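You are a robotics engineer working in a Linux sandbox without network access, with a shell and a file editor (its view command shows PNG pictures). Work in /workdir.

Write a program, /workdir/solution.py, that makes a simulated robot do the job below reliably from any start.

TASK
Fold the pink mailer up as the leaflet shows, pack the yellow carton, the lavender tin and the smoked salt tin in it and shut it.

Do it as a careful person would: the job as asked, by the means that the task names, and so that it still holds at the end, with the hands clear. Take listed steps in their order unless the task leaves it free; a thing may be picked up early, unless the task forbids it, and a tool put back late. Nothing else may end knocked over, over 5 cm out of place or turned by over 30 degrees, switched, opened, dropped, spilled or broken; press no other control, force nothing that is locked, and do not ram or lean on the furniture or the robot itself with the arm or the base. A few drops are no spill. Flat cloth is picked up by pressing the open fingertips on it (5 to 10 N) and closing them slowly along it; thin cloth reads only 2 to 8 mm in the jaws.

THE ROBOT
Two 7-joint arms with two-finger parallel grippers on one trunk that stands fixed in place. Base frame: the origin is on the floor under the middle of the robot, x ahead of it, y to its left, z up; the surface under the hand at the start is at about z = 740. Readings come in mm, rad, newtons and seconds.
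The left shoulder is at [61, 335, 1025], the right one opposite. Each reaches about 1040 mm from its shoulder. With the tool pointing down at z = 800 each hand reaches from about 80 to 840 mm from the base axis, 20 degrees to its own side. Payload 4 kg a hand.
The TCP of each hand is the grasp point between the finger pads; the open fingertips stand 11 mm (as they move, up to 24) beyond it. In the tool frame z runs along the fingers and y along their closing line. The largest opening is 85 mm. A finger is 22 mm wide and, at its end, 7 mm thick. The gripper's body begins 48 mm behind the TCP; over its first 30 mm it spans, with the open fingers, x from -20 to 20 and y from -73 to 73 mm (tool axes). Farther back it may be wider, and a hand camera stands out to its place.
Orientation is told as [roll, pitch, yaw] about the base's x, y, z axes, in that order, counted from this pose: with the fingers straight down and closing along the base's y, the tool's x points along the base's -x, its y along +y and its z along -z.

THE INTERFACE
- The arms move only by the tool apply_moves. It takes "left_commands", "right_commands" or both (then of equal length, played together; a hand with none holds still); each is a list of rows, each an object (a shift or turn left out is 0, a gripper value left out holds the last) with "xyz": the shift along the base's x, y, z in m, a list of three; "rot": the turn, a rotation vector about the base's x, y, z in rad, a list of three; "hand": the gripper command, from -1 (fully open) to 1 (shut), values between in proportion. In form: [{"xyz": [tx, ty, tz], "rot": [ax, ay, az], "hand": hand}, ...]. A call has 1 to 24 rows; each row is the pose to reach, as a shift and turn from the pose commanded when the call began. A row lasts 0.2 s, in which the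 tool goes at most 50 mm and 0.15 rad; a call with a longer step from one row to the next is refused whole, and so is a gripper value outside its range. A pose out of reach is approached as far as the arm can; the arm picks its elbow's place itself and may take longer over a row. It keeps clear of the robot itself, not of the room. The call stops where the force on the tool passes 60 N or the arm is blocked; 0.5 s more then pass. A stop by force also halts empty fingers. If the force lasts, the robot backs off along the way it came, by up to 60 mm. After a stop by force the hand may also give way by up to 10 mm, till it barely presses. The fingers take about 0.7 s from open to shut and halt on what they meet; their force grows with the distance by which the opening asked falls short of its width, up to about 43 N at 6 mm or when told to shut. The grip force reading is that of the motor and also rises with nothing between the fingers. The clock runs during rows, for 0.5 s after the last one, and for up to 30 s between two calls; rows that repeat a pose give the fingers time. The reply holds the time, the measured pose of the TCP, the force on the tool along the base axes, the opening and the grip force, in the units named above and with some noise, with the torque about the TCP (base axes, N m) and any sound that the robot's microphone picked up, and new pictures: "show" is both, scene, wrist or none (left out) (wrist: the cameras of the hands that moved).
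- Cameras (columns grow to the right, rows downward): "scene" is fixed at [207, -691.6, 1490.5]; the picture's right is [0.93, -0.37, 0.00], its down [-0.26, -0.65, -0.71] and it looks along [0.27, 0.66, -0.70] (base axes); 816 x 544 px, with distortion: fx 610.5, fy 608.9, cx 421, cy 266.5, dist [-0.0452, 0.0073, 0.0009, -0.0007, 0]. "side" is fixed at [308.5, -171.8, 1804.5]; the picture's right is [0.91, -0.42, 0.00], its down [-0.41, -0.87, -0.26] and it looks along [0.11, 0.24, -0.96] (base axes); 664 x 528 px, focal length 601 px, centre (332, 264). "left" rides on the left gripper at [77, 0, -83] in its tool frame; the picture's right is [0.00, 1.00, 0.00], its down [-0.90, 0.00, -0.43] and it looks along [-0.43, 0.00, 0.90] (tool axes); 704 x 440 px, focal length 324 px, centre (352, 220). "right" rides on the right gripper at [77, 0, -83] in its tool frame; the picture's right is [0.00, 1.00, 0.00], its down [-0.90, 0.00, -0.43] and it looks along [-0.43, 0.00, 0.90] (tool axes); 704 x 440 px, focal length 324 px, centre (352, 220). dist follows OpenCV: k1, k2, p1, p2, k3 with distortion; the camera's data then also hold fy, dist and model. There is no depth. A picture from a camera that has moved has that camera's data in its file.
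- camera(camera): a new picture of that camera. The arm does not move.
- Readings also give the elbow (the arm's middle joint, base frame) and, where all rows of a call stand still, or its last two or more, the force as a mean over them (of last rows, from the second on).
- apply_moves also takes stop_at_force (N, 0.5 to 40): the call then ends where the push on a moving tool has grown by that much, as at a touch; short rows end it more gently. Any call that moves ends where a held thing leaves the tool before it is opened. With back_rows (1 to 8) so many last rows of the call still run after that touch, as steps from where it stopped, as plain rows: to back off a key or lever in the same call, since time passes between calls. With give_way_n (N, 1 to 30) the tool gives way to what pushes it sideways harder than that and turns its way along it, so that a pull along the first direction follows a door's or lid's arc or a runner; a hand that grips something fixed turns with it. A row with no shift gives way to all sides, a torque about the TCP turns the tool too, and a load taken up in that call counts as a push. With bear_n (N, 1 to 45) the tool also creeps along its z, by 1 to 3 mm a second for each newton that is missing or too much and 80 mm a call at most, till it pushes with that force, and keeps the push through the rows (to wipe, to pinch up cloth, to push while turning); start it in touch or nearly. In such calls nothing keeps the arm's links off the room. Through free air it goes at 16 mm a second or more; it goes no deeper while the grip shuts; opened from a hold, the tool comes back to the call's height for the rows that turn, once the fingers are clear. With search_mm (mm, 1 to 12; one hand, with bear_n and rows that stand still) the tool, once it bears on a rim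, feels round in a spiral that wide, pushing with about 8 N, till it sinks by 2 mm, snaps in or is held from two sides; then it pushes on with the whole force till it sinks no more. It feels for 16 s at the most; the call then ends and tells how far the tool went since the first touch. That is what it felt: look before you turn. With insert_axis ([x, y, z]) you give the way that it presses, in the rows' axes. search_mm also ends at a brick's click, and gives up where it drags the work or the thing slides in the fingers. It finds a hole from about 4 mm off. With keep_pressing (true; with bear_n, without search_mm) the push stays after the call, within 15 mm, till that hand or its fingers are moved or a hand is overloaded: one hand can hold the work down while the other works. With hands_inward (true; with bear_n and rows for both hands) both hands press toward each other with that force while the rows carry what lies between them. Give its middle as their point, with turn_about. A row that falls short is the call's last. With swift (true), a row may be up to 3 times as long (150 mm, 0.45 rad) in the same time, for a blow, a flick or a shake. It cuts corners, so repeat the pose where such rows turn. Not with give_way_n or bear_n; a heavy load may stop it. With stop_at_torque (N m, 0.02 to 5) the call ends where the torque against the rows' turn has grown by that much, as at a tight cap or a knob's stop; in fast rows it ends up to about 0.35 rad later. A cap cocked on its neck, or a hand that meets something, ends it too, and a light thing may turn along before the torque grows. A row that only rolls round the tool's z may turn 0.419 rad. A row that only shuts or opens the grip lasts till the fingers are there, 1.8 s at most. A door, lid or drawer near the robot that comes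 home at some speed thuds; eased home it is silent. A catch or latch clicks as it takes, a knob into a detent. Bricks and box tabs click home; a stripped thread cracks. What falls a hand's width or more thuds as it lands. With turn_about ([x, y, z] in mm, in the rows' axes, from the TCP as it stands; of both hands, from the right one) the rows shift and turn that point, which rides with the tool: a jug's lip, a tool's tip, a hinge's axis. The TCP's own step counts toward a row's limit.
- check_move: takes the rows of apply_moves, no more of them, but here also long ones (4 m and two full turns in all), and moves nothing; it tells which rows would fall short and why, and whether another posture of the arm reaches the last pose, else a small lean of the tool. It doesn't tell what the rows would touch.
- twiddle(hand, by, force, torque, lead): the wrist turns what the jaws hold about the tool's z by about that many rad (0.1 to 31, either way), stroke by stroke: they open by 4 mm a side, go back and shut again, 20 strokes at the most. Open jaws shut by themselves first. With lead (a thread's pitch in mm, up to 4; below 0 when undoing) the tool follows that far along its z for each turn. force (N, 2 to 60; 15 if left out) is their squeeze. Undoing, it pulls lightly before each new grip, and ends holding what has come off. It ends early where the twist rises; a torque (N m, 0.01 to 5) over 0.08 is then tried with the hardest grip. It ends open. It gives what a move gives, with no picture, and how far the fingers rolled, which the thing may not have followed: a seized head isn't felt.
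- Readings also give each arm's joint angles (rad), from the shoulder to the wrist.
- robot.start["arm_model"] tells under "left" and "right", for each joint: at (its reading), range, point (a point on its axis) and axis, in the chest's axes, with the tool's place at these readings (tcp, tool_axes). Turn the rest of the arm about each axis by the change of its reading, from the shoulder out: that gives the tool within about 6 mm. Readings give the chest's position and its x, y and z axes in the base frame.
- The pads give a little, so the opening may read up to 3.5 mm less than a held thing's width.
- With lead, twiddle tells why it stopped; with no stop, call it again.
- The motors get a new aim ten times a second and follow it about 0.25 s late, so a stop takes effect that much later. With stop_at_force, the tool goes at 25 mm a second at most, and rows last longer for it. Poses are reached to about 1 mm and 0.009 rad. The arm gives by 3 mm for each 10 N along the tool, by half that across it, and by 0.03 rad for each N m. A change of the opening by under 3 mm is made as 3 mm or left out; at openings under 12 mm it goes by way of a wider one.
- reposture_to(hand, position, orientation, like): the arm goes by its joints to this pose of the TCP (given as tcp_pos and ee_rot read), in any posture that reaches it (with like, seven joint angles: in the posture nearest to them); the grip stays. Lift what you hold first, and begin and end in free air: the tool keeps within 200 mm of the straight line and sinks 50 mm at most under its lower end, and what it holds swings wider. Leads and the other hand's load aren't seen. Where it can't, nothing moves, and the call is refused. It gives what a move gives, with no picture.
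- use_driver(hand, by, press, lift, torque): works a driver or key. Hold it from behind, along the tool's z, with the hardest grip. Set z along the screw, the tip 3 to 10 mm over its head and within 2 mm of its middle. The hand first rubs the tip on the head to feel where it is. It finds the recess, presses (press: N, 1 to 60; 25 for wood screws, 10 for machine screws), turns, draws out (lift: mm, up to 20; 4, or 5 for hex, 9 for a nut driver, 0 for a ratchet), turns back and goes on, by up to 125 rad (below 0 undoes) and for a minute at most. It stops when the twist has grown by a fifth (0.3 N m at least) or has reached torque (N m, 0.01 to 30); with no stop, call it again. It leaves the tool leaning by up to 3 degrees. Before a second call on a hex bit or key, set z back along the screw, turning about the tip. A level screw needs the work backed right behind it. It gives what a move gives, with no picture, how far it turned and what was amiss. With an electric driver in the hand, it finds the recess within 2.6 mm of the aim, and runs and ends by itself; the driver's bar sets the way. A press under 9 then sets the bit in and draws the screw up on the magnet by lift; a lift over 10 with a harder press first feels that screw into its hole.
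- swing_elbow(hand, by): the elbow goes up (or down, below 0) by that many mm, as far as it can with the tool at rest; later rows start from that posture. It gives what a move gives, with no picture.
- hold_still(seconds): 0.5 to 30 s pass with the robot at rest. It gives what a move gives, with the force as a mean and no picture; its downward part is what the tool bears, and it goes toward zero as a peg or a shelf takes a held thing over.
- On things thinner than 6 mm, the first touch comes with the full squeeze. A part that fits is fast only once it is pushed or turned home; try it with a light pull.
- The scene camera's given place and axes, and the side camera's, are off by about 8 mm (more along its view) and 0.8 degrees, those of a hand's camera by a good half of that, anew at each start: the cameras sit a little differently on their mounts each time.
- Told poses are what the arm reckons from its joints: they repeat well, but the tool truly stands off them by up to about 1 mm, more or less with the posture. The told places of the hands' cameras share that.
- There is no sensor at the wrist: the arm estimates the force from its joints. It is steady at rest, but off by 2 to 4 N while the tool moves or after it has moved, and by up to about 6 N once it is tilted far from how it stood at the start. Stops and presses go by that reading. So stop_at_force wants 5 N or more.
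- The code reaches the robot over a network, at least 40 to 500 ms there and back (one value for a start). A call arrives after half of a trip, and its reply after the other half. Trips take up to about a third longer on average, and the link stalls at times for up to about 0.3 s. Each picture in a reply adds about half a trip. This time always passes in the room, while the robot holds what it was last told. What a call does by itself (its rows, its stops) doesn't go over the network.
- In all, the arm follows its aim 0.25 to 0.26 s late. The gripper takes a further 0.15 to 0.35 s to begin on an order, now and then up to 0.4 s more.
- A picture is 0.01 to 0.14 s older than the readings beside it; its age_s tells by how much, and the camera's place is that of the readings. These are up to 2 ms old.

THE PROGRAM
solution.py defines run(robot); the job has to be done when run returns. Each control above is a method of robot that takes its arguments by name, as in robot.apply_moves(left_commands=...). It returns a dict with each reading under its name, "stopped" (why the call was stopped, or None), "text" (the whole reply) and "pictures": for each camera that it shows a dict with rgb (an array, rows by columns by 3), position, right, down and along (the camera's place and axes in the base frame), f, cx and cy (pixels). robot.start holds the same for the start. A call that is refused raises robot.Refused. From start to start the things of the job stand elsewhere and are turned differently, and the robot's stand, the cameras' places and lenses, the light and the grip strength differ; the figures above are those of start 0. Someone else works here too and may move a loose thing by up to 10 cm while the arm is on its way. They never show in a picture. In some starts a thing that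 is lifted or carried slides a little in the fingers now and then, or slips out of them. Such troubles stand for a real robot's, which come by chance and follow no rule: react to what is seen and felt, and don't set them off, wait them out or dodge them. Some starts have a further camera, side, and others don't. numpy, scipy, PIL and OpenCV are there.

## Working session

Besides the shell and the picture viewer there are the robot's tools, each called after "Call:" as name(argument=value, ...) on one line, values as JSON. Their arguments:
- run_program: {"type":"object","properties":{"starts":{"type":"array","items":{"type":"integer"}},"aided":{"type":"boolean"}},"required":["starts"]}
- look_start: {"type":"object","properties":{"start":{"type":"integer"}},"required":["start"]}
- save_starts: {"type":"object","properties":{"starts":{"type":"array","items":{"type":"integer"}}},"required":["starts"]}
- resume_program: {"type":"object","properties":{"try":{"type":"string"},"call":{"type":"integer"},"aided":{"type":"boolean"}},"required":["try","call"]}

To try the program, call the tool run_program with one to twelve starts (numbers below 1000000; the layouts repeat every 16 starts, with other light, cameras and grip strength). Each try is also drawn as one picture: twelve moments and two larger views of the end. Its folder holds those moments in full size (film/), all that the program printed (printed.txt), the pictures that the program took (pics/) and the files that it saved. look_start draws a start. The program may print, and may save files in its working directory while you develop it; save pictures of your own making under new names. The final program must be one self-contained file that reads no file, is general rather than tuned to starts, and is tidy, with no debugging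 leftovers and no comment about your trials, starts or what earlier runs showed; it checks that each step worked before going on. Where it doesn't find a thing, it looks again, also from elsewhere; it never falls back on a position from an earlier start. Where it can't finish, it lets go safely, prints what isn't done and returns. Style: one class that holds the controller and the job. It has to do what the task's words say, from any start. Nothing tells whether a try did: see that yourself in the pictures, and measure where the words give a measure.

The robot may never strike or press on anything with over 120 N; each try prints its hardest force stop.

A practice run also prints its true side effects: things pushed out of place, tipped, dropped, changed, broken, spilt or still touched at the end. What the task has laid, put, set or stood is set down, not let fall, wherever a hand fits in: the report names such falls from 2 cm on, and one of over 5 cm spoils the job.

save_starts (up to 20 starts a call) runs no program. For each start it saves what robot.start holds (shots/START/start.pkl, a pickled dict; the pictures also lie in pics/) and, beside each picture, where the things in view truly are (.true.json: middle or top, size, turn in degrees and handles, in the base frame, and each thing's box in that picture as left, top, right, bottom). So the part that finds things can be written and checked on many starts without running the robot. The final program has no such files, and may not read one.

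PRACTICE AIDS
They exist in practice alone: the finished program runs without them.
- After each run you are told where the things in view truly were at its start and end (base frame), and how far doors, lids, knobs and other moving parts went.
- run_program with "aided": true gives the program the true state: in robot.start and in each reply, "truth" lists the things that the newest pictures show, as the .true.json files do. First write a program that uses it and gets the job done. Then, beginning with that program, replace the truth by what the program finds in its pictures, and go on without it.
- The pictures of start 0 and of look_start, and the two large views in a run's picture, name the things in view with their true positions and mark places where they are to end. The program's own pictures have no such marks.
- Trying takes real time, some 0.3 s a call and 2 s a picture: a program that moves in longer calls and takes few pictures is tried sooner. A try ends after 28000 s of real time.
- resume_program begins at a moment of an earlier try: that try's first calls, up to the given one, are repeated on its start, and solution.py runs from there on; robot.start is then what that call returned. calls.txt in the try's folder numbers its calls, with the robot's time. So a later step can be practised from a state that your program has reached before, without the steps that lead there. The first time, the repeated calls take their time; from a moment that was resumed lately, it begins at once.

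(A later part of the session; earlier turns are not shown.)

```bash
cd /workdir && cat p2.py p3.py | head -c 29500
```

```text
    def ground(self, place):
        """Height of what an item stands on at this place: the mailer's floor, the tray or the table."""
        if self.in_mailer(place):
            return TABLE + BOARD
        return TABLE + (4 if self.tray_gap(place[:2]) < 0 else 0)

    def in_mailer(self, place):
        return bool((abs(self.to_mailer(place)) < (80, 52)).all())

    def to_mailer(self, place):
        return (np.asarray(place)[:2] - (self.model['x'], self.model['y'])) @ turn(EZ, self.model['yaw'])[:2, :2]

    def tray_gap(self, points):
        """Least distance of level points from the tray's rim, below 0 within it."""
        outside = abs((np.atleast_2d(points) - self.tray[:2]) @ turn(EZ, self.tray[2])[:2, :2]) - (75, 130)
        return (np.linalg.norm(np.maximum(outside, 0), axis=1) + np.minimum(outside.max(1), 0)).min()

    def fit_mailer(self, views, model, folds):
        """The model fitted to the views, and how well it suits them (0 to 1); folds gives the ranges of the
        folds that may have changed a lot."""
        for rough in (True, False, False) if folds else (True,):
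            for name in sorted(folds, key=FOLDS.index):
                model = self.scan_fold(views, model, name, *folds[name])
            if rough:
                model = self.match_silhouette(views, model, dict(x=6, y=6, yaw=2), 3)[0]
            model = self.match_edges(views, model, dict(x=20, y=20, yaw=8, **dict.fromkeys(sorted(self.loose), 5)))
        support = self.edge_support(views, model)[1]
        return model, support.sum() / max(len(support), 60)

    def look(self, *hands, folds=None):
        """Brings the model up to date with new pictures; False if they don't show the mailer as expected."""
        self.loose |= set(folds or ())
        views = [self.picture(hand) for hand in hands]
        model, support = self.fit_mailer(views, self.model, folds or {})
        if support < 0.4:
            return False
        self.model = model
        return True

    def confirm(self, hand):
        """A last look by the hand that is about to work on the mailer."""
        before = self.model
        if not self.look(hand) or np.linalg.norm(self.to_mailer((before['x'], before['y']))) > 12:
            raise RuntimeError('the mailer is not where it was')

    def inspect(self, folds=None):
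        """Looks at the mailer with both hands; if it has gone, finds it from higher up and looks again."""
        for height in (0, 230, 280):
            if height:
                self.go(**{hand: self.lookout(hand, height) for hand in SIDES}, hold=1)
                views = [self.picture(hand) for hand in SIDES] + self.room_pictures()
                starts = [{**self.model, 'x': self.model['x'] + x, 'y': self.model['y'] + y}
                          for x in (-80, 0, 80) for y in (-80, 0, 80)]
                found = [self.match_silhouette(views, start, dict(x=24, y=24, yaw=12)) for start in starts]
                self.model = max(found, key=lambda f: f[1])[0]
            self.go(**{hand: self.lookout(hand) for hand in SIDES}, hold=1)
            self.resync()
            if self.look(*SIDES, folds=folds):
                return
            folds = {**{name: (self.model[name] - 42, self.model[name] + 42) for name in self.loose}, **(folds or {})}
        raise RuntimeError('the mailer cannot be made out')

    # ---------------------------------------------------------------- motion

    def take(self, reply):
        self.reply = {**self.reply, **reply}
        self.clicks += sum(line.count('click') for line in reply['text'].splitlines() if line.startswith('heard'))

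    def tool_pose(self, hand):
        """The measured TCP and tool axes in the base frame."""
        offset = [self.model[hand, k] for k in (6, 7, 8)]
        return (np.array(self.reply[hand + '_tcp_pos']) + offset,
                Rotation.from_euler('xyz', self.reply[hand + '_ee_rot']).as_matrix() @ TOOL_DOWN)

    def resync(self, hands=SIDES):
        for hand in hands:
            self.aim[hand] = (*self.tool_pose(hand), self.aim[hand][2])

    def gap(self, hand):
        return self.reply[hand + '_opening']

    def push(self, hand):
        return np.linalg.norm(self.reply[hand + '_contact_force'])

    @staticmethod
    def in_base(tip, axes, opening=0.0):
        """A waypoint (TCP, tool axes, opening) from the middle of the fingertips, its height over the table."""
        return np.array(tip, float) + TABLE * EZ - axes[:, 2] * tip_length(opening), axes, opening

    def at(self, tip, axes, opening=0.0):
        """A waypoint from fingertips and tool axes in the mailer's frame."""
        yaw = turn(EZ, self.model['yaw'])
        return self.in_base(yaw @ tip + (self.model['x'], self.model['y'], 0), yaw @ axes, opening)

    def touch(self, point, direction, axes, opening=0.0):
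        """The waypoint at which the fingertip corner that leads in a direction is at a point."""
        corners = np.array([(x, s * (opening / 2 + y), z) for x in (-11, 11) for s in (-1, 1)
                            for y, z in ((4, 0), (13, -8))]) @ axes.T
        lead = corners @ direction
        return self.at(point - corners[lead > lead.max() - 0.05].mean(0), axes, opening)

    def lookout(self, hand, height=150):
        """The waypoint from which a hand's camera looks straight down on its half of the mailer."""
        s = SIDES[hand]
        return self.in_base((self.model['x'] - 15, self.model['y'] - 150 * s, height), lean((0, -s), 25, (0, s)), 30)

    @staticmethod
    def stretch(hand, waypoint):
        """Distance of the wrist from the shoulder at a waypoint."""
        return np.linalg.norm(waypoint[0] - 310 * waypoint[1][:, 2] - (60, -330 * SIDES[hand], 1025))

    def plan_rows(self, ways, step):
        """Rows along the hands' waypoints, leg by leg in step with each other, and the leg of each row."""
        rows, legs = {hand: [] for hand in ways}, []
        for leg in range(max(map(len, ways.values()))):
            ends, count = {}, 1
            for hand, way in ways.items():
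                ends[hand] = [np.array([*tcp, *split_axes(axes, SIDES[hand]), opening]) for tcp, axes, opening
                              in ((rows[hand] or [self.aim[hand]])[-1], way[min(leg, len(way) - 1)])]
                turns = Rotation.from_matrix([join_axes(p[3:6]) for p in np.linspace(*ends[hand], 9)])
                swing = 8 * (turns[1:] * turns[:-1].inv()).magnitude().max()
                count = max(count, np.linalg.norm(ends[hand][1][:3] - ends[hand][0][:3]) / step, swing / 0.145)
            count = int(np.ceil(count - 1e-6))
            legs += [leg] * count
            for hand in ways:
                rows[hand] += [(p[:3], join_axes(p[3:6]), p[6]) for p in np.linspace(*ends[hand], count + 1)[1:]]
        return rows, legs

    def go(self, step=45.0, hold=0, feel=None, **ways):
        """Moves the hands (left=, right=) through a waypoint or a list of them, at step mm a row at most,
        and rests there for hold rows.  With feel, meeting that force on the way is an error."""
        ways = {hand: way if isinstance(way, list) else [way] for hand, way in ways.items()}
        rows, legs = self.plan_rows(ways, step)
        legs += legs[-1:] * hold
        for first in range(0, len(legs), 24):
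            chunk = {hand: (rows[hand] + rows[hand][-1:] * hold)[first:first + 24] for hand in ways}
            options = dict(stop_at_force=feel) if feel else {}
            self.take(self.robot.apply_moves(**options, **{hand + '_commands': [
                dict(xyz=((tcp - self.aim[hand][0]) / 1000).tolist(), hand=1 - round(float(opening), 1) / 42.5,
                     rot=Rotation.from_matrix(axes @ self.aim[hand][1].T).as_rotvec().tolist())
                for tcp, axes, opening in chunk[hand]] for hand in ways}))
            stopped = self.reply['stopped']
            row = re.search(r'row (\d+)', stopped or '')
            done = min(int(row.group(1)), len(legs) - first) if row else 0
            self.aim.update({hand: chunk[hand][done - 1] for hand in ways})
            rest = {hand: ways.get(hand, [self.aim[hand]]) for hand in SIDES}
            if stopped:
                self.resync()
                if self.load or 'left the tool' not in stopped:
                    raise RuntimeError(stopped)
                # Such a stop also comes when fingers leave the card they press on; it takes both hands' push.
                leg = legs[max(first + done - 2, 0)]
                return self.go(step, hold, feel, **{hand: way[min(leg, len(way) - 1):] for hand, way in rest.items()})
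            short = [hand for hand in ways if hand + ' hand out of reach' in self.reply['text'] and self.push(hand) < 8
                     and np.linalg.norm(self.tool_pose(hand)[0] - self.aim[hand][0]) > 2.5]
            self.resync(short)
            if short and first + 24 < len(legs):
                leg = legs[first + 24]
                return self.go(step, hold, feel, **{hand: way[min(leg, len(way) - 1):] for hand, way in ways.items()})

    def wait(self, seconds):
        self.take(self.robot.hold_still(seconds=seconds))

    def press(self, hand, waypoint, least=8.0):
        """Presses on the card with a holding hand and checks that it bears."""
        self.go(step=20, hold=1, **{hand: waypoint})
        if self.push(hand) < least:
            raise RuntimeError('the %s hand does not hold the mailer down' % hand)

    def withdraw(self):
        """Puts a held item back, lets go, backs out along the fingers and lifts both hands over the mailer's sides."""
        self.resync()
        if self.load:
            (name, source), self.load = self.load, None
            tcp, axes, opening = self.aim['right']
            high = max(tcp[2], TABLE + 110)
            if self.gap('right') < opening + 3:
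                self.items[name] = np.array([*tcp[:2], 0])
            else:
                self.go(right=[(np.array([*tcp[:2], high]), axes, opening), (np.array([*source[0][:2], high]), *source[1:]),
                               (source[0] + 15 * EZ, *source[1:])], step=30)
                self.go(right=source, step=6, hold=1)
        for hand in SIDES:
            self.resync()
            tcp, axes, opening = self.aim[hand]
            opening = min(max(opening, self.gap(hand)) + 16, 85)
            back = tcp - 70 * axes[:, 2]
            high = np.array([*back[:2], max(back[2], TABLE + 260)])
            self.go(step=30, **{hand: [(tcp, axes, opening)] * 3 + [(back, axes, opening), (high, axes, opening)]})
        self.go(**{hand: self.lookout(hand, 250) for hand in SIDES})

    # ---------------------------------------------------------------- finding the things and room to work

    def find_blank(self, views):
        for _ in range(2):
            place = self.rough_place(views, 'blank')
            if place is not None:
                self.model.update(zip(POSE, place))
                self.model['yaw'] = wrap(self.model['yaw'] + 90) - 90
                return True
            views = [self.picture(hand) for hand in SIDES] + self.room_pictures()
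        return False

    def take_posture(self, waypoints):
        """Brings both arms to their waypoints with the elbows outward, nearer to the shoulder if need be."""
        waiting = dict(waypoints)
        for nearer in (0.0, 0.0, 0.12, 0.25):
            for hand, (tcp, axes, opening) in list(waiting.items()):
                position = tcp + nearer * (np.array([250, -330 * SIDES[hand], tcp[2]]) - tcp)
                try:
                    self.take(self.robot.reposture_to(
                        hand=hand, position=position.tolist(), like=[-0.4, 0.5, -1.0, 1.45, 0.45, 1.4, 2.5],
                        orientation=Rotation.from_matrix(axes @ TOOL_DOWN).as_euler('xyz').tolist()))
                except self.robot.Refused:
                    continue
                self.resync()
                del waiting[hand]
        if waiting:
            raise RuntimeError('an arm cannot take its working posture')

    def survey(self):
        """Finds the blank, the tray and the items, and measures how the hand cameras sit on their mounts."""
        room = [self.make_view(name, picture) for name, picture in self.reply.get('pictures', {}).items()]
        seen = self.find_blank(room)
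        for _ in range(3):
            x, y = np.array([self.model['x'], self.model['y']]) + 78 * polar(self.model['yaw'] + 90) if seen else (450, 200)
            over = {hand: self.in_base((x - 40, y - 150 * s, 225), TOOL_DOWN, 30) for hand, s in SIDES.items()}
            self.take_posture(over)
            views = []
            for ways in (over,
                         {hand: self.in_base((x + 20, y - 130 * s, 170), lean((1, 0), 0, (1, 0)), 30)
                          for hand, s in SIDES.items()},
                         {hand: self.in_base((x - 40, y - 170 * s, 130), lean((0, -s), 25, (0, s)), 30)
                          for hand, s in SIDES.items()}):
                self.go(hold=1, **ways)
                views += [self.picture(hand) for hand in SIDES]
            seen = self.find_blank(views)
            if not seen:
                continue
            model = self.match_silhouette(views, self.model, dict(x=6, y=6, yaw=2))[0]
            model = self.match_edges(views, model, {'x': 30, 'y': 30, 'yaw': 10, **MOUNT}, (20, 16, 12, 9, 6, 4, 3, 3))
            if min(self.edge_support([view], model)[1].mean() for view in views) < 0.55:
                continue
            self.model = model
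            self.resync()
            self.span = panel_corners(model)[..., 0].min(), panel_corners(model)[..., 0].max()
            self.find_tray(room + views)
            return
        raise RuntimeError('the flat mailer was not found')

    def find_tray(self, views):
        for y in (None, -150, -350):
            if y:
                self.go(right=self.in_base((480, y, 260), TOOL_DOWN, 30), hold=1)
                views = [self.picture('right')] + self.room_pictures()
            self.tray = self.rough_place(views, 'tray')
            if self.tray is not None:
                for name in ITEMS:
                    place = self.rough_place(views, name, self.tray)
                    self.items[name] = self.tray if place is None else place
                return
        raise RuntimeError('the tray was not found')

    def work_place(self, before, behind, beside):
        """A pose for the mailer, square to the robot, with this much free table before and behind the middle
        of its floor and beside it toward the tray."""
        x = min(max(425, self.span[0] + before), self.span[1] - behind)
        y = 230
        flap = np.array([(u, -v) for u in (-60, 0, 60) for v in np.linspace(0, beside - 15, 12)])
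        walls = np.array([(u, -140) for u in range(-120, 230, 20)])
        while self.tray_gap(np.vstack([flap, walls]) + (x, y)) < 15:
            y += 3
        return dict(x=x, y=y, yaw=-90.0)

    def slide_to(self, goal, grip, **other):
        """Slides the mailer to a pose, round the tray; grip names the hand and gives its waypoint."""
        start, way = self.model, []
        for part in np.linspace(0, 1, 7)[1:]:
            self.model = {**start, **{key: start[key] + part * (goal[key] - start[key]) for key in POSE}}
            if part < 1:
                self.model['x'] -= max(panel_corners(self.model)[..., 0].max() - self.span[1], 0)
                while self.tray_gap(panel_corners(self.model)[..., :2].reshape(-1, 2)) < 25:
                    self.model['y'] += 5
            way.append(grip[1]())
        self.go(step=30, hold=1, **{grip[0]: way}, **{hand: [make()] for hand, make in other.items()})

    # ---------------------------------------------------------------- ways of holding the mailer

    def pinch(self, hand, opening=0.0, y=-54.0, z=27.0):
        """The waypoint with the fingers on both faces of the front wall."""
        s = SIDES[hand]
        return self.at((s * (32 + (z - 27) * 0.4), y, z), lean((s, 0), 22, (-s, 0)), opening)

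    def pinch_front(self, hand):
        y = -54 - 33 * polar(self.model['front'])[0]
        self.go(**{hand: [self.pinch(hand, 50, y - 4, 125), self.pinch(hand, 50, y, 80)]})
        self.go(step=30, hold=3, **{hand: [self.pinch(hand, 50, y), self.pinch(hand)]})
        if not 1 < self.gap(hand) < 6:
            raise RuntimeError('the front wall is not in the fingers')
        self.model['front'] = 90.0

    def free_front(self, hand, rest):
        """Opens the pinch, following the front wall as it springs back to about its rest angle."""
        y = -54 - 27 * polar(rest)[0]
        self.go(step=6, **{hand: [self.pinch(hand, 30, (y - 54) / 2)] + [self.pinch(hand, 50, y)] * 2})
        self.go(**{hand: self.pinch(hand, 50, y, 110)})
        self.model['front'] = rest

    def side_grip(self, hand, opening=0.0, z=25.0, y=-13.0, x=84.5):
        """The waypoint with the fingers astride a double side wall."""
        return self.at((SIDES[hand] * x, y, z), lean((0, -1), 6, (0, -1)), opening)

    def grip_side(self, hand, y=-13.0):
        self.go(**{hand: [self.side_grip(hand, 30, 105, y - 12), self.side_grip(hand, 30, 26, y)]})
        self.go(hold=3, **{hand: self.side_grip(hand, 0, 26, y)})
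        if not 6 < self.gap(hand) < 13:
            raise RuntimeError('the %s wall is not in the fingers' % hand)

    def free_side(self, hand, y=-13.0):
        self.go(**{hand: [self.side_grip(hand, 30, 26, y)] * 3 + [self.side_grip(hand, 30, 105, y - 12)]})

    def on_flap(self, hand, z):
        """The waypoint with the open fingertips over the flat side flap."""
        s = SIDES[hand]
        return self.touch((s * (190 + max(z, 0) / 12), 0, z), -EZ, lean((s, 0), 30, (-s, 0)), 66)

    def hold_flap(self, hand):
        self.go(**{hand: self.on_flap(hand, 25)})
        self.press(hand, self.on_flap(hand, -13))

    def on_floor(self, hand, z):
        """The waypoint with the open fingertips over the mailer's floor, in front of the standing lid."""
        y = np.interp(z, (25, 70, 110), (-10, -30, -50))
        return self.touch((17 * SIDES[hand], y, z), -EZ, lean((0, -1), 16, (0, -1)), 56)

    def on_rim(self, z):
        """The waypoint with the left hand's open fingertips over the top of the left wall."""
        return self.at((np.interp(z, (70, 100, 205), (-93, -105, -135)), 0, z), lean((-1, 0), 22, (-1, 0)), 56)

    def hold_rim(self):
        self.go(left=[self.at((-200, -25, 150), lean((-1, 0), 22, (0, 1)), 56),
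                      self.at((-190, 0, 130), lean((-1, 0), 22, (-1, 0)), 56), self.on_rim(100), self.on_rim(70)])
        self.press('left', self.on_rim(53))

    def free_rim(self):
        self.go(left=[self.on_rim(70), self.on_rim(100), self.at((-190, 0, 130), lean((-1, 0), 22, (-1, 0)), 30),
                      self.at((-200, -25, 150), lean((-1, 0), 22, (0, 1)), 30)])

    # ---------------------------------------------------------------- front and back wall

    def raise_front(self):
        """One hand holds the floor down; a finger of the other lifts the front wall by its edge, gets
        under it and pushes it over."""
        pusher = 'right' if self.model['yaw'] > -115 else 'left'
        holder, s = OTHER[pusher], SIDES[pusher]
        holding = turn(EZ, -self.model['yaw']) @ lean((0, s), 30, (-1, 0))

        def hold(y, z):
            return self.touch((-20 * s, y, z), -EZ, holding)

        def finger(out, z):
            return self.at((45 * s, -65 - out, z), lean((1, 0), 0, (0, 1)))

        self.go(**{holder: [self.aim[holder], hold(33, 40)], pusher: [finger(70, 130), finger(70, 110)]})
        self.press(holder, hold(33, -17))
        self.confirm(pusher)
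        self.go(step=30, **{pusher: [finger(70, 20), finger(70, -1)]})
        self.go(step=6, hold=1, **{holder: hold(28, -17), pusher: finger(47, -1)})
        lift = [47 * polar(a) for a in range(5, 46, 5)] + [75 * polar(45), (70, 1), (58, 1)]
        self.go(step=15, **{pusher: [finger(*p) for p in lift]})
        over = (49, 1), (44, 10), (39, 20), (32, 28), (20, 34), (0, 36), (-20, 36), (-30, 34)
        self.go(step=10, hold=1, **{pusher: [finger(*p) for p in over]})
        self.go(step=14, **{pusher: [finger(*p) for p in ((-20, 40), (0, 45), (22, 48))]})
        self.go(**{pusher: finger(40, 130), holder: [hold(33, 30), hold(33, 110)]})
        self.model['front'] = 75.0

    def lid_edge(self, back):
        """The waypoint with the left finger behind the far edge of the lid, at this angle of the back wall."""
        y, z = 218 * polar(back)
        return self.at((-20, y + 68, z - 23.5), lean((1, 0), 0, (1, 0)))

    def raise_back(self):
        """The right hand takes the front wall, slides the blank to a free place and tips the floor up against
        the back wall, which the left holds down.  The left then gets under the lid and lifts it."""
        self.pinch_front('right')
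        self.slide_to(self.work_place(60, 302, 230), ('right', lambda: self.pinch('right')),
                      left=lambda: self.lookout('left'))
        self.confirm('left')

        def hold(z):
            return self.touch((-45, 95, z), -EZ, lean((-1, 0.35), 31, (0, 1)))

        def tipped(angle):
            y, z = 108 * polar(angle)
            return self.at((32, 54 - y, z + 27), lean((1, 0), 22, (-1, 0)))

        behind = self.at((-20, 290, 150), lean((1, 0), 0, (1, 0)))
        if self.model['back'] < 12:
            self.go(left=[self.at((-110, 95, 110), lean((-1, 0.35), 31, (0, 1))), hold(40)])
            self.press('left', hold(-14))
            self.go(right=[tipped(a) for a in range(7, 78, 7)], hold=2)
            self.go(right=[tipped(a) for a in (70, 60, 50, 42)])
            aside = self.at((-200, 130, 145), lean((-1, 0.35), 31, (0, 1)))
            self.go(left=[self.at((-60, 100, 45), lean((-1, 0.35), 31, (0, 1))), aside], step=40)
            self.go(right=[tipped(a) for a in (35, 25, 15, 8, 3, 0)],
                    left=[aside, aside, self.at((-120, 230, 190), lean((-1, 0), 10, (1, 1))), behind])
        else:
            self.go(left=[self.at((-120, 230, 190), lean((-1, 0), 10, (1, 0))), behind])
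        self.go(left=[self.lid_edge(a) for a in (min(max(self.model['back'], 28) - 6, 22), *range(29, 100, 7), 104)], hold=3)
        self.go(left=[self.lid_edge(a) for a in (95, 85, 75, 65, 55)] + [self.at((-20, 210, 230), lean((1, 0), 0, (1, 0)))])
        self.model['back'] = 38.0
        self.slide_to(self.work_place(75, 190, 268), ('right', lambda: self.pinch('right')),
                      left=lambda: self.lookout('left', 200))
        self.free_front('right', 52.0)

    def on_wall(self, end, x, angle, radius, axes):
        """The waypoint with a fingertip on the outside of the back (end 1) or front (end -1) wall."""
        along, inward = polar(angle) * (end, 1), polar(angle + 90) * (end, 1)
        return self.touch((x, *((54 * end, 1.5) + radius * along - 1.5 * inward)), (0, *inward), axes)

    def set_back(self):
        """Folds the back wall right over and holds it there, so that it springs back to upright."""
        axes = lean((0, 1), 8, (1, 0))
        rest = self.model['back']
        self.hold_flap('right')
        self.confirm('left')
        y, z = 220 * polar(rest - 4)
        start = [self.at((-190, 70 + y / 2, 200), lean((-1, 0), 10, (1, 0))),
                 self.at((-20, y + 72, max(z + 60, 190)), lean((1, 0), 0, (1, 0)))]
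        face = (108, 195), (116, 195), (124, 195), (130, 195), (133, 150), (135, 100), (137, 56)
        self.go(left=start + [self.lid_edge(a) for a in np.linspace(min(rest - 4, 90), 98, 9)]
                + [self.on_wall(1, -10, *f, axes) for f in face])
        self.go(left=[self.at((-10, y, z), axes) for y, z in ((8, 30), (3, 19), (1, 8))], hold=1)
        self.wait(5)
        self.go(left=self.at((-10, 4, 1), axes))
        self.wait(10)
        face = (160, 47), (150, 50), (137, 54), (135, 100), (133, 150), (130, 195), (122, 195), (114, 195), (106, 195)
        self.go(left=[self.on_wall(1, -10, *f, axes) for f in face] + [self.lid_edge(a) for a in range(100, 74, -5)]
                + [self.at((-200, 135, 180), lean((-1, 0), 20, (1, 0)))])
        self.go(right=self.on_flap('right', 60))
        self.model['back'] = 95.0

    def set_front(self):
        """Folds the front wall right over and holds it there, so that it springs back to upright."""
        axes = lean((0, -1), 8, (-1, 0))
        self.hold_flap('left')
        self.confirm('right')
        way = [self.at(p, axes) for p in ((150, -125, 110), (25, -125, 90), (25, -122, 28), (25, -90, 34))]
        self.go(right=way + [self.on_wall(-1, 25, *f, axes) for f in ((100, 48), (120, 52), (135, 52))], step=30)
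        self.go(right=[self.on_wall(-1, 25, *f, axes) for f in ((148, 51), (160, 47), (172, 46))], hold=1)
        self.wait(10)
        face = (160, 47), (150, 50), (135, 52), (120, 52), (100, 50), (90, 48), (80, 48), (70, 48)
        self.go(right=[self.on_wall(-1, 25, *f, axes) for f in face], step=10)
        self.go(right=self.at((40, -95, 110), axes), left=self.on_flap('left', 60))
        self.model['front'] = 92.0

    # ---------------------------------------------------------------- ears and side walls

    def fold_ears(self, hand):
        """The other hand holds the floor; a finger swings each ear of this side well past square."""
        s, holder = SIDES[hand], OTHER[hand]
        self.go(**{holder: [self.on_floor(holder, z) for z in (110, 70, 25)]})
        self.press(holder, self.on_floor(holder, -9))
        self.confirm(hand)
        square = lean((s, 0), 50, (0, -1))
        self.go(**{hand: self.at((s * 175, -60, 100), square)})
        for end, name in ((-1, hand + ' front ear'), (1, hand + ' back ear')):
            def finger(angle, radius=33.0, z=13.0):
                x, y = radius * polar(angle)
                axes = lean((s, end * np.interp(angle, (-30, 60), (0, -0.25))), 50, (0, -1))
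                return self.at((s * (84.5 + x), end * (56 - y), z), axes)

            if self.model[name] >= EAR_FOLDED:
                continue
            way = [self.at((s * 170, -120, 60), square)] if end < 0 else [self.at((s * 165, 0, 25), square)]
            way += [self.at((s * 160, end * 118, 16), square), finger(-76, 60)]
            self.go(hold=5, **{hand: way + [finger(a, np.interp(a, (-60, -15), (44, 33))) for a in range(-60, 136, 15)]})
            self.go(**{hand: [finger(a) for a in (115, 95, 75, 55)] + [finger(45, 55, 20), self.at((s * 160, 0, 25), square)]})
            self.model[name] = 86.0
        self.go(**{hand: self.at((s * 185, -15, 100), lean((s, 0), 40, (0, -1))),
                   holder: [self.on_floor(holder, z) for z in (25, 70, 110)]})

    def lift_flap(self, hand, pivot, tilt):
        """The holding hand tilts the mailer about a line pivot mm to its side, a finger gets under the raised
        side flap and creases it by standing it up once."""
        s, holder = SIDES[hand], OTHER[hand]
        axes = lean((s, 0), 55, (-s, 0))
        level = self.aim[holder]
        yaw = turn(EZ, self.model['yaw'])
        line, roll = yaw @ (-s * pivot, 0, 0) + (self.model['x'], self.model['y'], TABLE), turn(yaw @ EY, -s * tilt)
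        tilted = line + roll @ (level[0] - line), roll @ level[1], 0.0
        self.go(hold=1, **{hand: [self.at((s * 245, -10, 70), axes), self.at((s * 240, -10, 14), axes)],
                           holder: [level, tilted]})
        self.go(**{hand: self.at((s * 192, -10, 13), axes)})
        self.go(step=12, **{holder: level})

        def finger(angle, push):
            return self.at(side_point(s, angle, 7, 6, 34) + (-s * push, -12, 0) - 11 * axes[:, 0], axes)

        way = [finger(a, a / 30) for a in (*range(14, 92, 11), 91, 91)] + [finger(a, -2) for a in (78, 64, 50, 36, 24)]
        self.go(hold=1, **{hand: way + [self.at((s * 235, -12, 50), axes), self.at((s * 215, -12, 120), lean((s, 0), 35, (-s, 0)), 30)]})

    def roll_flap(self, hand):
        """Stands the outer wall up with one open finger and rolls the inner wall over the ears, till the
        fingers squeeze the two walls together."""
        s = SIDES[hand]

        def finger(point, tilt, opening=55.0, offset=6.0):
            axes = turn(EX, 6) @ lean((s, 0), tilt, (0, -1))
            inward = axes[:, 1] * -np.sign(axes[0, 1]) * s
            return self.at(point - inward * (opening / 2 + offset) + (0, -13, 0), axes, opening)

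        def squeeze(kink, along, tilt):
            top = min(0.72 * kink, 92)
            point = side_point(s, 90, top, kink - top, along)
            return finger(point, tilt, (91 - s * point[0]) / polar(tilt)[0], 0)

        kink = np.clip(self.model[hand + ' top'] + self.model[hand + ' inner'], 20, 80)
        start = side_point(s, 24, kink / 2, kink / 2, 44)
        self.go(**{hand: [finger(start + (s * 50, 0, 35), 30), finger(start + (s * 30, 0, -12), 30)]})
        self.go(**{hand: [finger(side_point(s, a, kink / 2, kink / 2, 44), 35) for a in range(24, 91, 6)]})
        self.go(**{hand: [finger(side_point(s, 90, k / 2, k / 2, 44), 39.4 - k / 5) for k in range(30, 91, 10) if k > kink]})
        self.go(hold=1, **{hand: [squeeze(100, 42, 17), squeeze(110, 42, 13), squeeze(120, 42, 9)] + [
            squeeze(k, 24 + k * 0.15, max(0, 56 - k * 0.4)) for k in range(126, 157, 6)]})
        self.go(hold=4, **{hand: [self.side_grip(hand, opening, z, x=min(85, 90.5 - opening / 2))
                   
```

```bash
cd /workdir && cat p2.py p3.py | tail -c +29400
```

```text
hold=4, **{hand: [self.side_grip(hand, opening, z, x=min(85, 90.5 - opening / 2))
                                  for opening, z in ((26, 20), (22, 21), (18, 23), (14, 25), (0, 26))]})
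        self.go(hold=3, **{hand: [self.side_grip(hand, 0, 24, x=85), self.side_grip(hand, 13, 20, x=84)]})
        self.go(**{hand: [self.side_grip(hand, 24, 20, x=85)] * 2 + [self.side_grip(hand, 24, 74, x=85)]})

    def lock_side(self, hand):
        """Presses on the top of the double wall; True once its tabs are heard to click into the floor."""
        before = self.clicks
        self.go(hold=3, **{hand: self.side_grip(hand, 0, 74, x=83)})
        for z in (57, 53, 49):
            self.go(step=8, hold=2, **{hand: self.side_grip(hand, 0, z, x=82.5)})
            if z < 57 and self.clicks > before:
                break
        self.go(**{hand: [self.side_grip(hand, 0, 74, x=83), self.side_grip(hand, 30, 105, -25, 100)]})
        return self.clicks > before

    def fold_side(self, hand):
        """Raises an outer side wall and rolls its inner wall in.  The other hand holds the front wall or,
        once that is done, its own side wall."""
        holder, names = OTHER[hand], [hand + part for part in (' outer', ' top', ' inner')]
        if holder in self.locked:
            self.grip_side(holder)
        else:
            self.pinch_front(holder)
            self.slide_to(self.work_place(75, 150, 268), (holder, lambda: self.pinch(holder)),
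                          **{hand: lambda: self.lookout(hand)})
        self.confirm(hand)
        for _ in range(3):
            if self.model[names[0]] > 25:
                break
            self.lift_flap(hand, *((89.5, 7) if holder in self.locked else (213, 8)))
            self.loose |= set(names)
            if not self.look(hand, folds={names[0]: (0, 63)}):
                raise RuntimeError('the mailer is not where it was')
        else:
            raise RuntimeError('the %s flap does not come up' % hand)
        self.roll_flap(hand)
        self.model.update(dict.fromkeys(names, 54.0))
        if self.lock_side(hand):
            self.locked.add(hand)
            self.model.update(dict.fromkeys(names + [hand + ' front ear', hand + ' back ear'], 90.0))
        if holder not in self.locked:
            return self.free_front(holder, 90.0)
        if hand in self.locked:
            self.slide_to(self.work_place(75, 150, 150), (holder, lambda: self.side_grip(holder, 0, 26)),
                          **{hand: lambda: self.lookout(hand)})
        self.free_side(holder)
```

```bash
cd /workdir && cat p4.py dev.py
```

```text
    # ---------------------------------------------------------------- packing

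    def grasp_axes(self, name):
        """Tool axes for an item: upright across the carton's ends, or leaning so that a tin can go in by the lid."""
        place = self.items[name]
        if 'carton' in name:
            too_far = self.stretch('right', self.in_base((*place[:2], 110), TOOL_DOWN)) - 715
            return lean((60, -330) - place[:2], np.clip(too_far / 5.4, 0, 9), polar(wrap(place[2] - 15, 180) + 105))

        def cost(heading):
            axes = lean(polar(heading), 21, polar(heading))
            reach = self.stretch('right', self.in_base((*place[:2], 16), axes, 62))
            fingers = place[:2] + np.outer((-38, 38), axes[:2, 1])
            room = min(np.linalg.norm(fingers - self.items[other][:2], axis=1).min() for other in ITEMS if other != name)
            return abs(heading - 180) / 10 + max(280 - reach, reach - 705, 0) + 3 * max(42 - room, 0)

        heading = min(range(20, 211, 10), key=cost)
        return lean(polar(heading), 21, polar(heading))

    def spot_item(self, name, hand='right'):
        """Measures an item in a new picture of a hand's camera; False if it doesn't show clearly."""
        view = self.picture(hand)
        rough = self.rough_place([view], name, self.items[name])
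        if rough is None:
            return False
        place = self.trace_top(view, name, rough)
        self.items[name] = rough if place is None else place
        return place is not None

    def search_item(self, name):
        """Looks for an item from higher up, round its last place and the tray, and with the room's cameras."""
        for x, y in (self.items[name][:2], self.tray[:2], (450, 100), (450, -300)):
            self.go(right=self.in_base((np.clip(x, 350, 600), y - 100, 250), lean((0, -1), 25, (0, 1)), 62), hold=1)
            views = [self.picture(hand) for hand in SIDES]
            for looks in (views, views[1:], self.room_pictures()):
                place = self.rough_place(looks, name, np.array([x, y]))
                if place is not None:
                    self.items[name] = place
                    return
        raise RuntimeError('the %s was not found' % name)

    def pick(self, name):
        """Comes down on an item, measuring it again at each height, and grips it.  Gives the height of the
        fingertips over the item's bottom, or None if the item is in the mailer already."""
        wide, narrow, held, height = (85, 72, 76, 9) if 'carton' in name else (62, 40, 43, 12)
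        z, axes = 110, self.grasp_axes(name)
        for _ in range(10):
            aimed = self.items[name]
            if self.in_mailer(aimed):
                return None
            self.go(right=self.in_base((*aimed[:2], z), axes, wide), hold=1)
            seen = self.spot_item(name)
            moved = np.linalg.norm(self.items[name][:2] - aimed[:2])
            if seen and z < 50 and moved < 6 and (self.grasp_axes(name)[:, 1] @ axes[:, 1]) ** 2 > 0.97:
                break
            if not seen and moved < 6:
                self.search_item(name)
            z, axes = 42 if seen and moved < 30 else 110, self.grasp_axes(name)
        else:
            raise RuntimeError('the %s cannot be made out' % name)
        axes = self.grasp_axes(name) if 'carton' in name else axes
        (x, y, _), z = self.items[name], max(self.ground(self.items[name]) - TABLE + height, 13)
        self.go(right=self.in_base((x, y, 38), axes, wide))
        self.go(right=self.in_base((x, y, z), axes, wide), step=10, feel=12)
        self.go(right=self.in_base((x, y, z), axes, narrow), hold=3)
        if self.gap('right') < held:
            raise RuntimeError('the %s is not in the fingers' % name)
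        self.load = name, self.aim['right']
        height = z - (self.ground(self.items[name]) - TABLE)
        self.go(right=self.in_base((x, y, height + 38), axes, narrow), step=15)
        return height

    def pack(self, name):
        """Sets the carton down along the front wall, or a tin in the free room behind it."""
        height = self.pick(name)
        if height is None:
            return
        carton = 'carton' in name
        second = name == ITEMS[2] and self.to_mailer(self.items[ITEMS[1]])[0] < 0
        x, y, lane, free = (0, -24, -24, 85) if carton else (19 if second else -19, 23, 19, 52)
        axes, grip, gap = lean((0, -1), 0 if carton else 21, (0, -1)), self.aim['right'][2], self.gap('right')

        def spot(x, y, z, opening=grip):
            return self.at((x, y, height + z), axes, opening)

        self.go(right=[spot(185, -24, 38), spot(135, lane, 75), spot(x, lane, 75)], step=35)
        if self.gap('right') < gap - 3:
            raise RuntimeError('the %s slipped out of the fingers' % name)
        self.go(right=[spot(x, y - 2 + 4 * carton, 38), spot(x, y, 14)], step=20)
        self.go(right=spot(x, y, 2.5), step=6, hold=1)
        self.load, self.items[name] = None, np.array([*spot(x, y, 0)[0][:2], 0])
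        self.go(right=[spot(x, y, 2.5, free)] * 3 + [spot(x, y, 26, free)], step=25)
        self.go(right=[spot(x, min(y, 0), 80, free), self.at((130, -40, 135), axes, 30)])

    def packed(self, name):
        """Whether an item is seen to lie in the mailer."""
        if not self.spot_item(name, 'left' if self.to_mailer(self.items[name])[0] < -10 else 'right'):
            self.search_item(name)
        return self.in_mailer(self.items[name])

    def tin_is_aside(self):
        return self.packed(ITEMS[1]) and abs(self.to_mailer(self.items[ITEMS[1]])[0]) > 40

    def push_tin_aside(self):
        """Pushes the first tin toward the nearer side wall, to make room for the second."""
        x, y = self.to_mailer(self.items[ITEMS[1]])
        if abs(x) > 40:
            return
        s, y, axes = np.sign(x), np.clip(y, 0, 25), lean((0, -1), 21, (0, -1))
        start, end = x - 42 * s, 11 * s
        self.go(right=[self.at(p, axes) for p in ((130, -40, 135), (start, 0, 92), (start, y, 38))])
        self.go(right=self.at((start, y, 13), axes), step=10, feel=12)
        self.go(right=self.at((end, y, 13), axes), step=12, hold=1)
        self.go(right=[self.at(p, axes) for p in ((0, y, 38), (10, 0, 92), (130, -40, 135))])

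    # ---------------------------------------------------------------- wings, tuck flap and lid

    def by_lid(self, hand, x, before, along, opening):
        """The waypoint, from the side, with the front fingertip this far before the standing lid and along it."""
        s, tilt = SIDES[hand], turn(EX, self.lid_angle())
        return self.at((0, 54, 62.5) + tilt @ (s * x, opening / 2 - before, along),
                       tilt @ lean((s, 0), 70, (-s, 0)), opening)

    def lid_angle(self):
        """How far the lid leans forward from upright."""
        return self.model['back'] - 90 + self.model['lid']

    def fold_wing(self, hand):
        """Swings a wing round with one open finger and pinches it flat on the lid, so that it springs back
        to square.  The other hand holds its own side wall."""
        def swing(angle):
            x, before = 36 * polar(angle)
            return self.by_lid(hand, 77.5 + x, before, 52, 54)

        s, name = SIDES[hand], hand + ' wing'
        if hand == 'left':
            self.grip_side('right', -25)
        else:
            self.hold_rim()
        self.confirm(hand)
        shutting = [self.by_lid(hand, x, before, 52, opening) for x, before, opening in ((50, 24, 44), (43, 12, 22))]
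        self.go(**{hand: [self.by_lid(hand, 175, -27, 85, 54), self.by_lid(hand, 105, -27, 52, 54)]})
        self.go(hold=2, **{hand: [swing(a) for a in range(-30, 121, 15)] + shutting + [self.by_lid(hand, 42, 8, 52, 13)]})
        if self.model[name] > 60:
            self.wait(3)
        self.go(step=25, **{hand: shutting[::-1] + [swing(a) for a in (120, 105, 90, 75)] + [
            self.by_lid(hand, 130, 25, 65, 54), self.by_lid(hand, 175, 25, 90, 54)]})
        self.model[name] = 89.0
        if hand == 'left':
            self.free_side('right', -25)
        else:
            self.free_rim()

    def fold_tuck(self):
        """The right hand holds the lid by its flat wing; a left finger bends the tuck flap well past square."""
        axes = lean((-1, 0), 10, (-1, 0))

        def finger(angle, radius=36.0):
            z, y = radius * polar(angle)
            return self.at((0, 54 - y, 166.5 + z), axes)

        self.go(right=[self.by_lid('right', 165, 18, 85, 36), self.by_lid('right', 64, 18, 58, 36)],
                left=[self.at((-190, 60, 240), lean((-1, 0), 20, (0.3, 1))), self.at((-150, 85, 250), axes),
                      self.at((-40, 85, 250), axes)])
        self.model['lid'] -= self.lid_angle()
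        self.go(right=self.by_lid('right', 64, 0, 58, 0), hold=3)
        if not 1 < self.gap('right') < 9:
            raise RuntimeError('the lid is not in the fingers')
        self.go(left=[self.at((0, 85, 240), axes), finger(-45, 44)] + [finger(a) for a in range(-22, 119, 20)], step=25, hold=2)
        self.go(left=[finger(a) for a in (100, 80, 60, 40)] + [self.at((-20, 20, 225), axes), self.at((-170, 0, 225), axes)], step=35)
        self.model['tuck'] = 64.0
        self.go(right=[self.by_lid('right', 64, 18, 58, 36)] * 3 + [self.by_lid('right', 175, 18, 85, 54)])

    def shut_lid(self):
        """One finger leads the lid down while the other bends the tuck flap in behind the front wall."""
        def jaws(back, front):
            y, z = front - back
            fingers = unit((0, -z, y))
            return self.at((35, *(back + front) / 2), np.column_stack([-EX, np.cross(fingers, -EX), fingers]),
                           min(np.hypot(y, z), 85))

        def behind(point, opening=85.0):
            return jaws(point, point - (opening, 0))

        self.hold_rim()
        self.confirm('right')
        start = min(self.lid_angle(), 45)
        rest = lid_point(start, 82 - start * 0.27)
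        self.go(right=[self.at((150, 20, 225), lean((1, 0), 25, (-1, 0)), 85), behind(np.array([rest[0] + 12, 225]))])
        way = [lid_point(a, 82 - a * 0.27) for a in np.linspace(start, 52, 6)]
        self.go(right=[behind(point) for point in [rest + (12, 0)] + way], step=25, hold=1)
        self.go(right=[jaws(lid_point(52, 68), lid_point(52, 104, 114, 24) - (gap, 0)) for gap in range(40, -1, -8)], hold=3)
        self.go(right=[jaws(lid_point(a, 68), lid_point(a, 104, 114, 24)) for a in (58, 64, 70, 76)], hold=1)
        self.go(right=behind(lid_point(80, 68), 58), hold=2)
        self.go(right=[behind(lid_point(a, 68), 58) for a in (85, 90, 94, 98)], hold=2)
        self.go(right=[behind(lid_point(90, 68) + (0, z), 58) for z in (5, 25, 90)])
        self.model.update(lid=90.0, tuck=90.0)
        self.free_rim()

    # ---------------------------------------------------------------- the job

    def attempt(self, what, action, done, folds=None, tries=3):
        """Does a step and looks at the result, till done() holds; folds gives the ranges that it may change."""
        for _ in range(tries):
            try:
                action()
            except RuntimeError as error:
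                print('%s: %s' % (what, error))
                self.withdraw()
            self.inspect(folds)
            if done():
                return
        raise RuntimeError(what + ' did not work')

    def fold(self, what, action, least, **others):
        """Attempts a step till the folds in least stand at these angles or more."""
        self.attempt(what, action, lambda: all(self.model[name] >= angle for name, angle in least.items()),
                     {**{name: (0, angle + 42) for name, angle in least.items()}, **others})

    def fold_box(self):
        self.fold('raising the front wall', self.raise_front, {'front': 55})
        self.fold('raising the back wall', self.raise_back, {'back': 28}, front=(30, 100))
        self.fold('setting the back wall', self.set_back, {'back': 88}, **{side + ' back ear': (-63, 0) for side in SIDES})
        self.fold('setting the front wall', self.set_front, {'front': 82}, **{side + ' front ear': (-63, 0) for side in SIDES})
        for side in ('right', 'left'):
            self.fold('folding the %s ears' % side, lambda: self.fold_ears(side),
                      {side + ' front ear': EAR_FOLDED, side + ' back ear': EAR_FOLDED}, front=(70, 105), back=(70, 105))
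        for side in ('right', 'left'):
            self.attempt('folding the %s wall' % side, lambda: self.fold_side(side),
                         lambda: side in self.locked and self.model[side + ' outer'] > 80, {side + ' outer': (20, 97)})
            self.loose -= {name for name in FOLDS if name.startswith(side) and 'wing' not in name}
            self.model.update({side + part: 90.0 for part in (' outer', ' top', ' inner')})
        self.loose.clear()
        self.model.update(front=90.0, back=90.0)

    def pack_box(self):
        for name in ITEMS:
            self.attempt('packing the ' + name, lambda: self.pack(name), lambda: self.packed(name), tries=4)
            if name == ITEMS[1]:
                self.attempt('making room for the second tin', self.push_tin_aside, self.tin_is_aside)

    def shut_box(self):
        self.fold('folding the left wing', lambda: self.fold_wing('left'), {'left wing': 82}, lid=(-14, 28))
        self.fold('folding the tuck flap', self.fold_tuck, {'tuck': 52}, lid=(-14, 28))
        self.fold('folding the right wing', lambda: self.fold_wing('right'), {'right wing': 82}, lid=(-14, 28))
        self.fold('shutting the lid', self.shut_lid, {'lid': 84})

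    def run(self):
        steps = [('finding the things', self.survey), ('folding the mailer', self.fold_box),
                 ('packing it', self.pack_box), ('shutting it', self.shut_box)]
        try:
            while steps:
                steps[0][1]()
                steps.pop(0)
            print('The mailer is folded, packed and shut.')
        except (RuntimeError, self.robot.Refused) as error:
            print('Not done: %s (%s).' % (', '.join(name for name, _ in steps), error))
            self.withdraw()


def run(robot):
    MailerJob(robot).run()
import glob, pickle, time
np.set_printoptions(precision=1, suppress=True, linewidth=200)
NAMES = {'front': 'front wall', 'back': 'back wall', 'lid': 'lid', 'tuck': 'tuck flap', **{'%s %s' % (s, a): '%s %s' % (s, b) for s in SIDES for a, b in (('front ear', 'front ear'), ('back ear', 'back ear'), ('outer', 'outer wall'), ('top', 'wall top'), ('inner', 'inner wall'), ('wing', 'lid wing'))}}
def short(k): return k if ' ' not in k else ''.join(w[0] for w in k.split())
class Stop(Exception): pass
class Dev(MailerJob):
    def __init__(s, robot):
        s.T = {}; s.n = 0; s.skip = None; s.looks = []; s.out = open('log.txt', 'a') if not getattr(robot, 'dry', 0) is True else None
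        super().__init__(robot); s.note(robot.start)
        if robot.start['clock'] > 1:
            for f in sorted(glob.glob('/workdir/runs/*/state_*.pkl'))[::-1]:
                if abs(float(f.split('_')[-1][:-4]) - robot.start['clock']) > 2.5: continue
                d = pickle.load(open(f, 'rb'))
                if all(np.linalg.norm(np.array(d['reply'][h + '_tcp_pos']) - robot.start[h + '_tcp_pos']) < 1.5 for h in SIDES):
                    d.pop('reply'); s.__dict__.update(d); s.saved = set(s.loose), dict(s.model); print('resumed', f, s.skip); break
            else: raise Stop('no state')
    def say(s, *a):
        if s.out: print('[%d %.0fs]' % (s.n, s.reply['clock']), *a, file=s.out, flush=True)
    def note(s, r):
        tr = r.get('truth') or []
        if isinstance(tr, dict): tr = tr.get('things', tr)
        for t in tr: s.T[t['name']] = t
    def take(s, r):
        super().take(r); s.n += 1; s.note(r)
        if r.get('stopped'): s.say('STOP', r['stopped'][:110])
        for l in r['text'].splitlines():
            if l.startswith('heard') or 'out of reach' in l: s.say(l[:130])
    def tip(s, h):
        p, R = s.tool_pose(h); p = p + R[:, 2] * tip_length(min(s.gap(h), 85)); return np.array([*s.to_mailer(p), p[2] - TABLE])
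    def go(s, step=45.0, hold=0, feel=None, **ways):
        try: super().go(step, hold, feel, **ways)
        finally: s.say('  go', *['%s %s F%s o%.1f' % (h[0].upper(), s.tip(h), turn(EZ, -s.model['yaw']) @ s.reply[h + '_contact_force'], s.gap(h)) for h in SIDES])
    def true(s):
        if 'pink mailer' not in s.T: return {}
        m = s.T['pink mailer']; out = dict(x=m['centre'][0], y=m['centre'][1], yaw=m['yaw'])
        out.update({k: s.T['pink mailer ' + n]['now'] for k, n in NAMES.items() if 'pink mailer ' + n in s.T}); return out
    def state(s, m):
        t = s.true(); f = lambda k: '%s=%.0f' % (short(k), m[k]) + ('(%.0f)' % t[k] if k in t and abs(t[k] - m[k]) > (1.5 if k in POSE else 3) else '')
        return ' '.join(f(k) for k in POSE + FOLDS if k in POSE or abs(m[k]) > 0.5 or abs(t.get(k, 0)) > 3)
    def fit_mailer(s, views, model, folds):
        t0 = time.process_time(); m, sup = super().fit_mailer(views, model, folds)
        s.say('LOOK', ''.join(v['name'][0] for v in views), 'sup %.2f cpu %.1f' % (sup, time.process_time() - t0), s.state(m)); s.sup = sup
        s.looks.append(dict(n=s.n, cams=[v['name'] for v in views], model=dict(model), folds=folds, loose=set(s.loose), fit=dict(m), sup=sup, true=s.true(), reply={k: v for k, v in s.reply.items() if k not in ('pictures', 'text', 'truth')}))
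        pickle.dump(s.looks, open('looks.pkl', 'wb')); return m, sup
    def spot_item(s, name, hand='right'):
        ok = super().spot_item(name, hand); t = s.T.get(name)
        s.say('SPOT', name, ok, s.items[name], t and (t['centre'], t['yaw'], t['tilt']))
        s.looks.append(dict(n=s.n, cams=[hand], model=dict(s.model), item=name, place=s.items[name], tray=s.tray, true=t, reply={k: v for k, v in s.reply.items() if k not in ('pictures', 'text', 'truth')}))
        pickle.dump(s.looks, open('looks.pkl', 'wb')); return ok
    def survey(s):
        if s.skip: return
        super().survey(); print('survey %.0fs' % s.reply['clock'], s.state(s.model), 'tray', s.tray); s.say('survey', s.state(s.model), s.items, s.span)
    def attempt(s, what, action, done, folds=None, tries=3):
        if s.skip and s.skip != what: return
        if s.skip: s.loose, s.model = s.saved
        s.skip = what; s.say('=====', what); n0 = s.n; count = [0]
        if s.out: pickle.dump({k: ({a: b for a, b in v.items() if a != 'pictures'} if k == 'reply' else v) for k, v in s.__dict__.items() if k not in ('robot', 'out', 'looks')}, open('state_%.1f.pkl' % s.reply['clock'], 'wb'))
        s.skip = None; before = s.model.copy()
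        def counted(): count[0] += 1; action()
        try: super().attempt(what, counted, done, folds, tries)
        finally:
            t = s.true(); keys = [k for k in FOLDS if abs(s.model[k] - before[k]) > 8 or abs(t.get(k, s.model[k]) - s.model[k]) > 8]
            print('%d-%d %.0fs %s x%d sup %.2f' % (n0, s.n, s.reply['clock'], what.split(' the ')[-1], count[0], getattr(s, 'sup', 0)), *['%s=%.0f' % (short(k), s.model[k]) + ('(%.0f)' % t[k] if k in t else '') for k in keys])
        if STOP_AFTER and STOP_AFTER in what: raise Stop()
def run(robot):
    try: Dev(robot).run()
    except Stop as e: print('stop', e)
```

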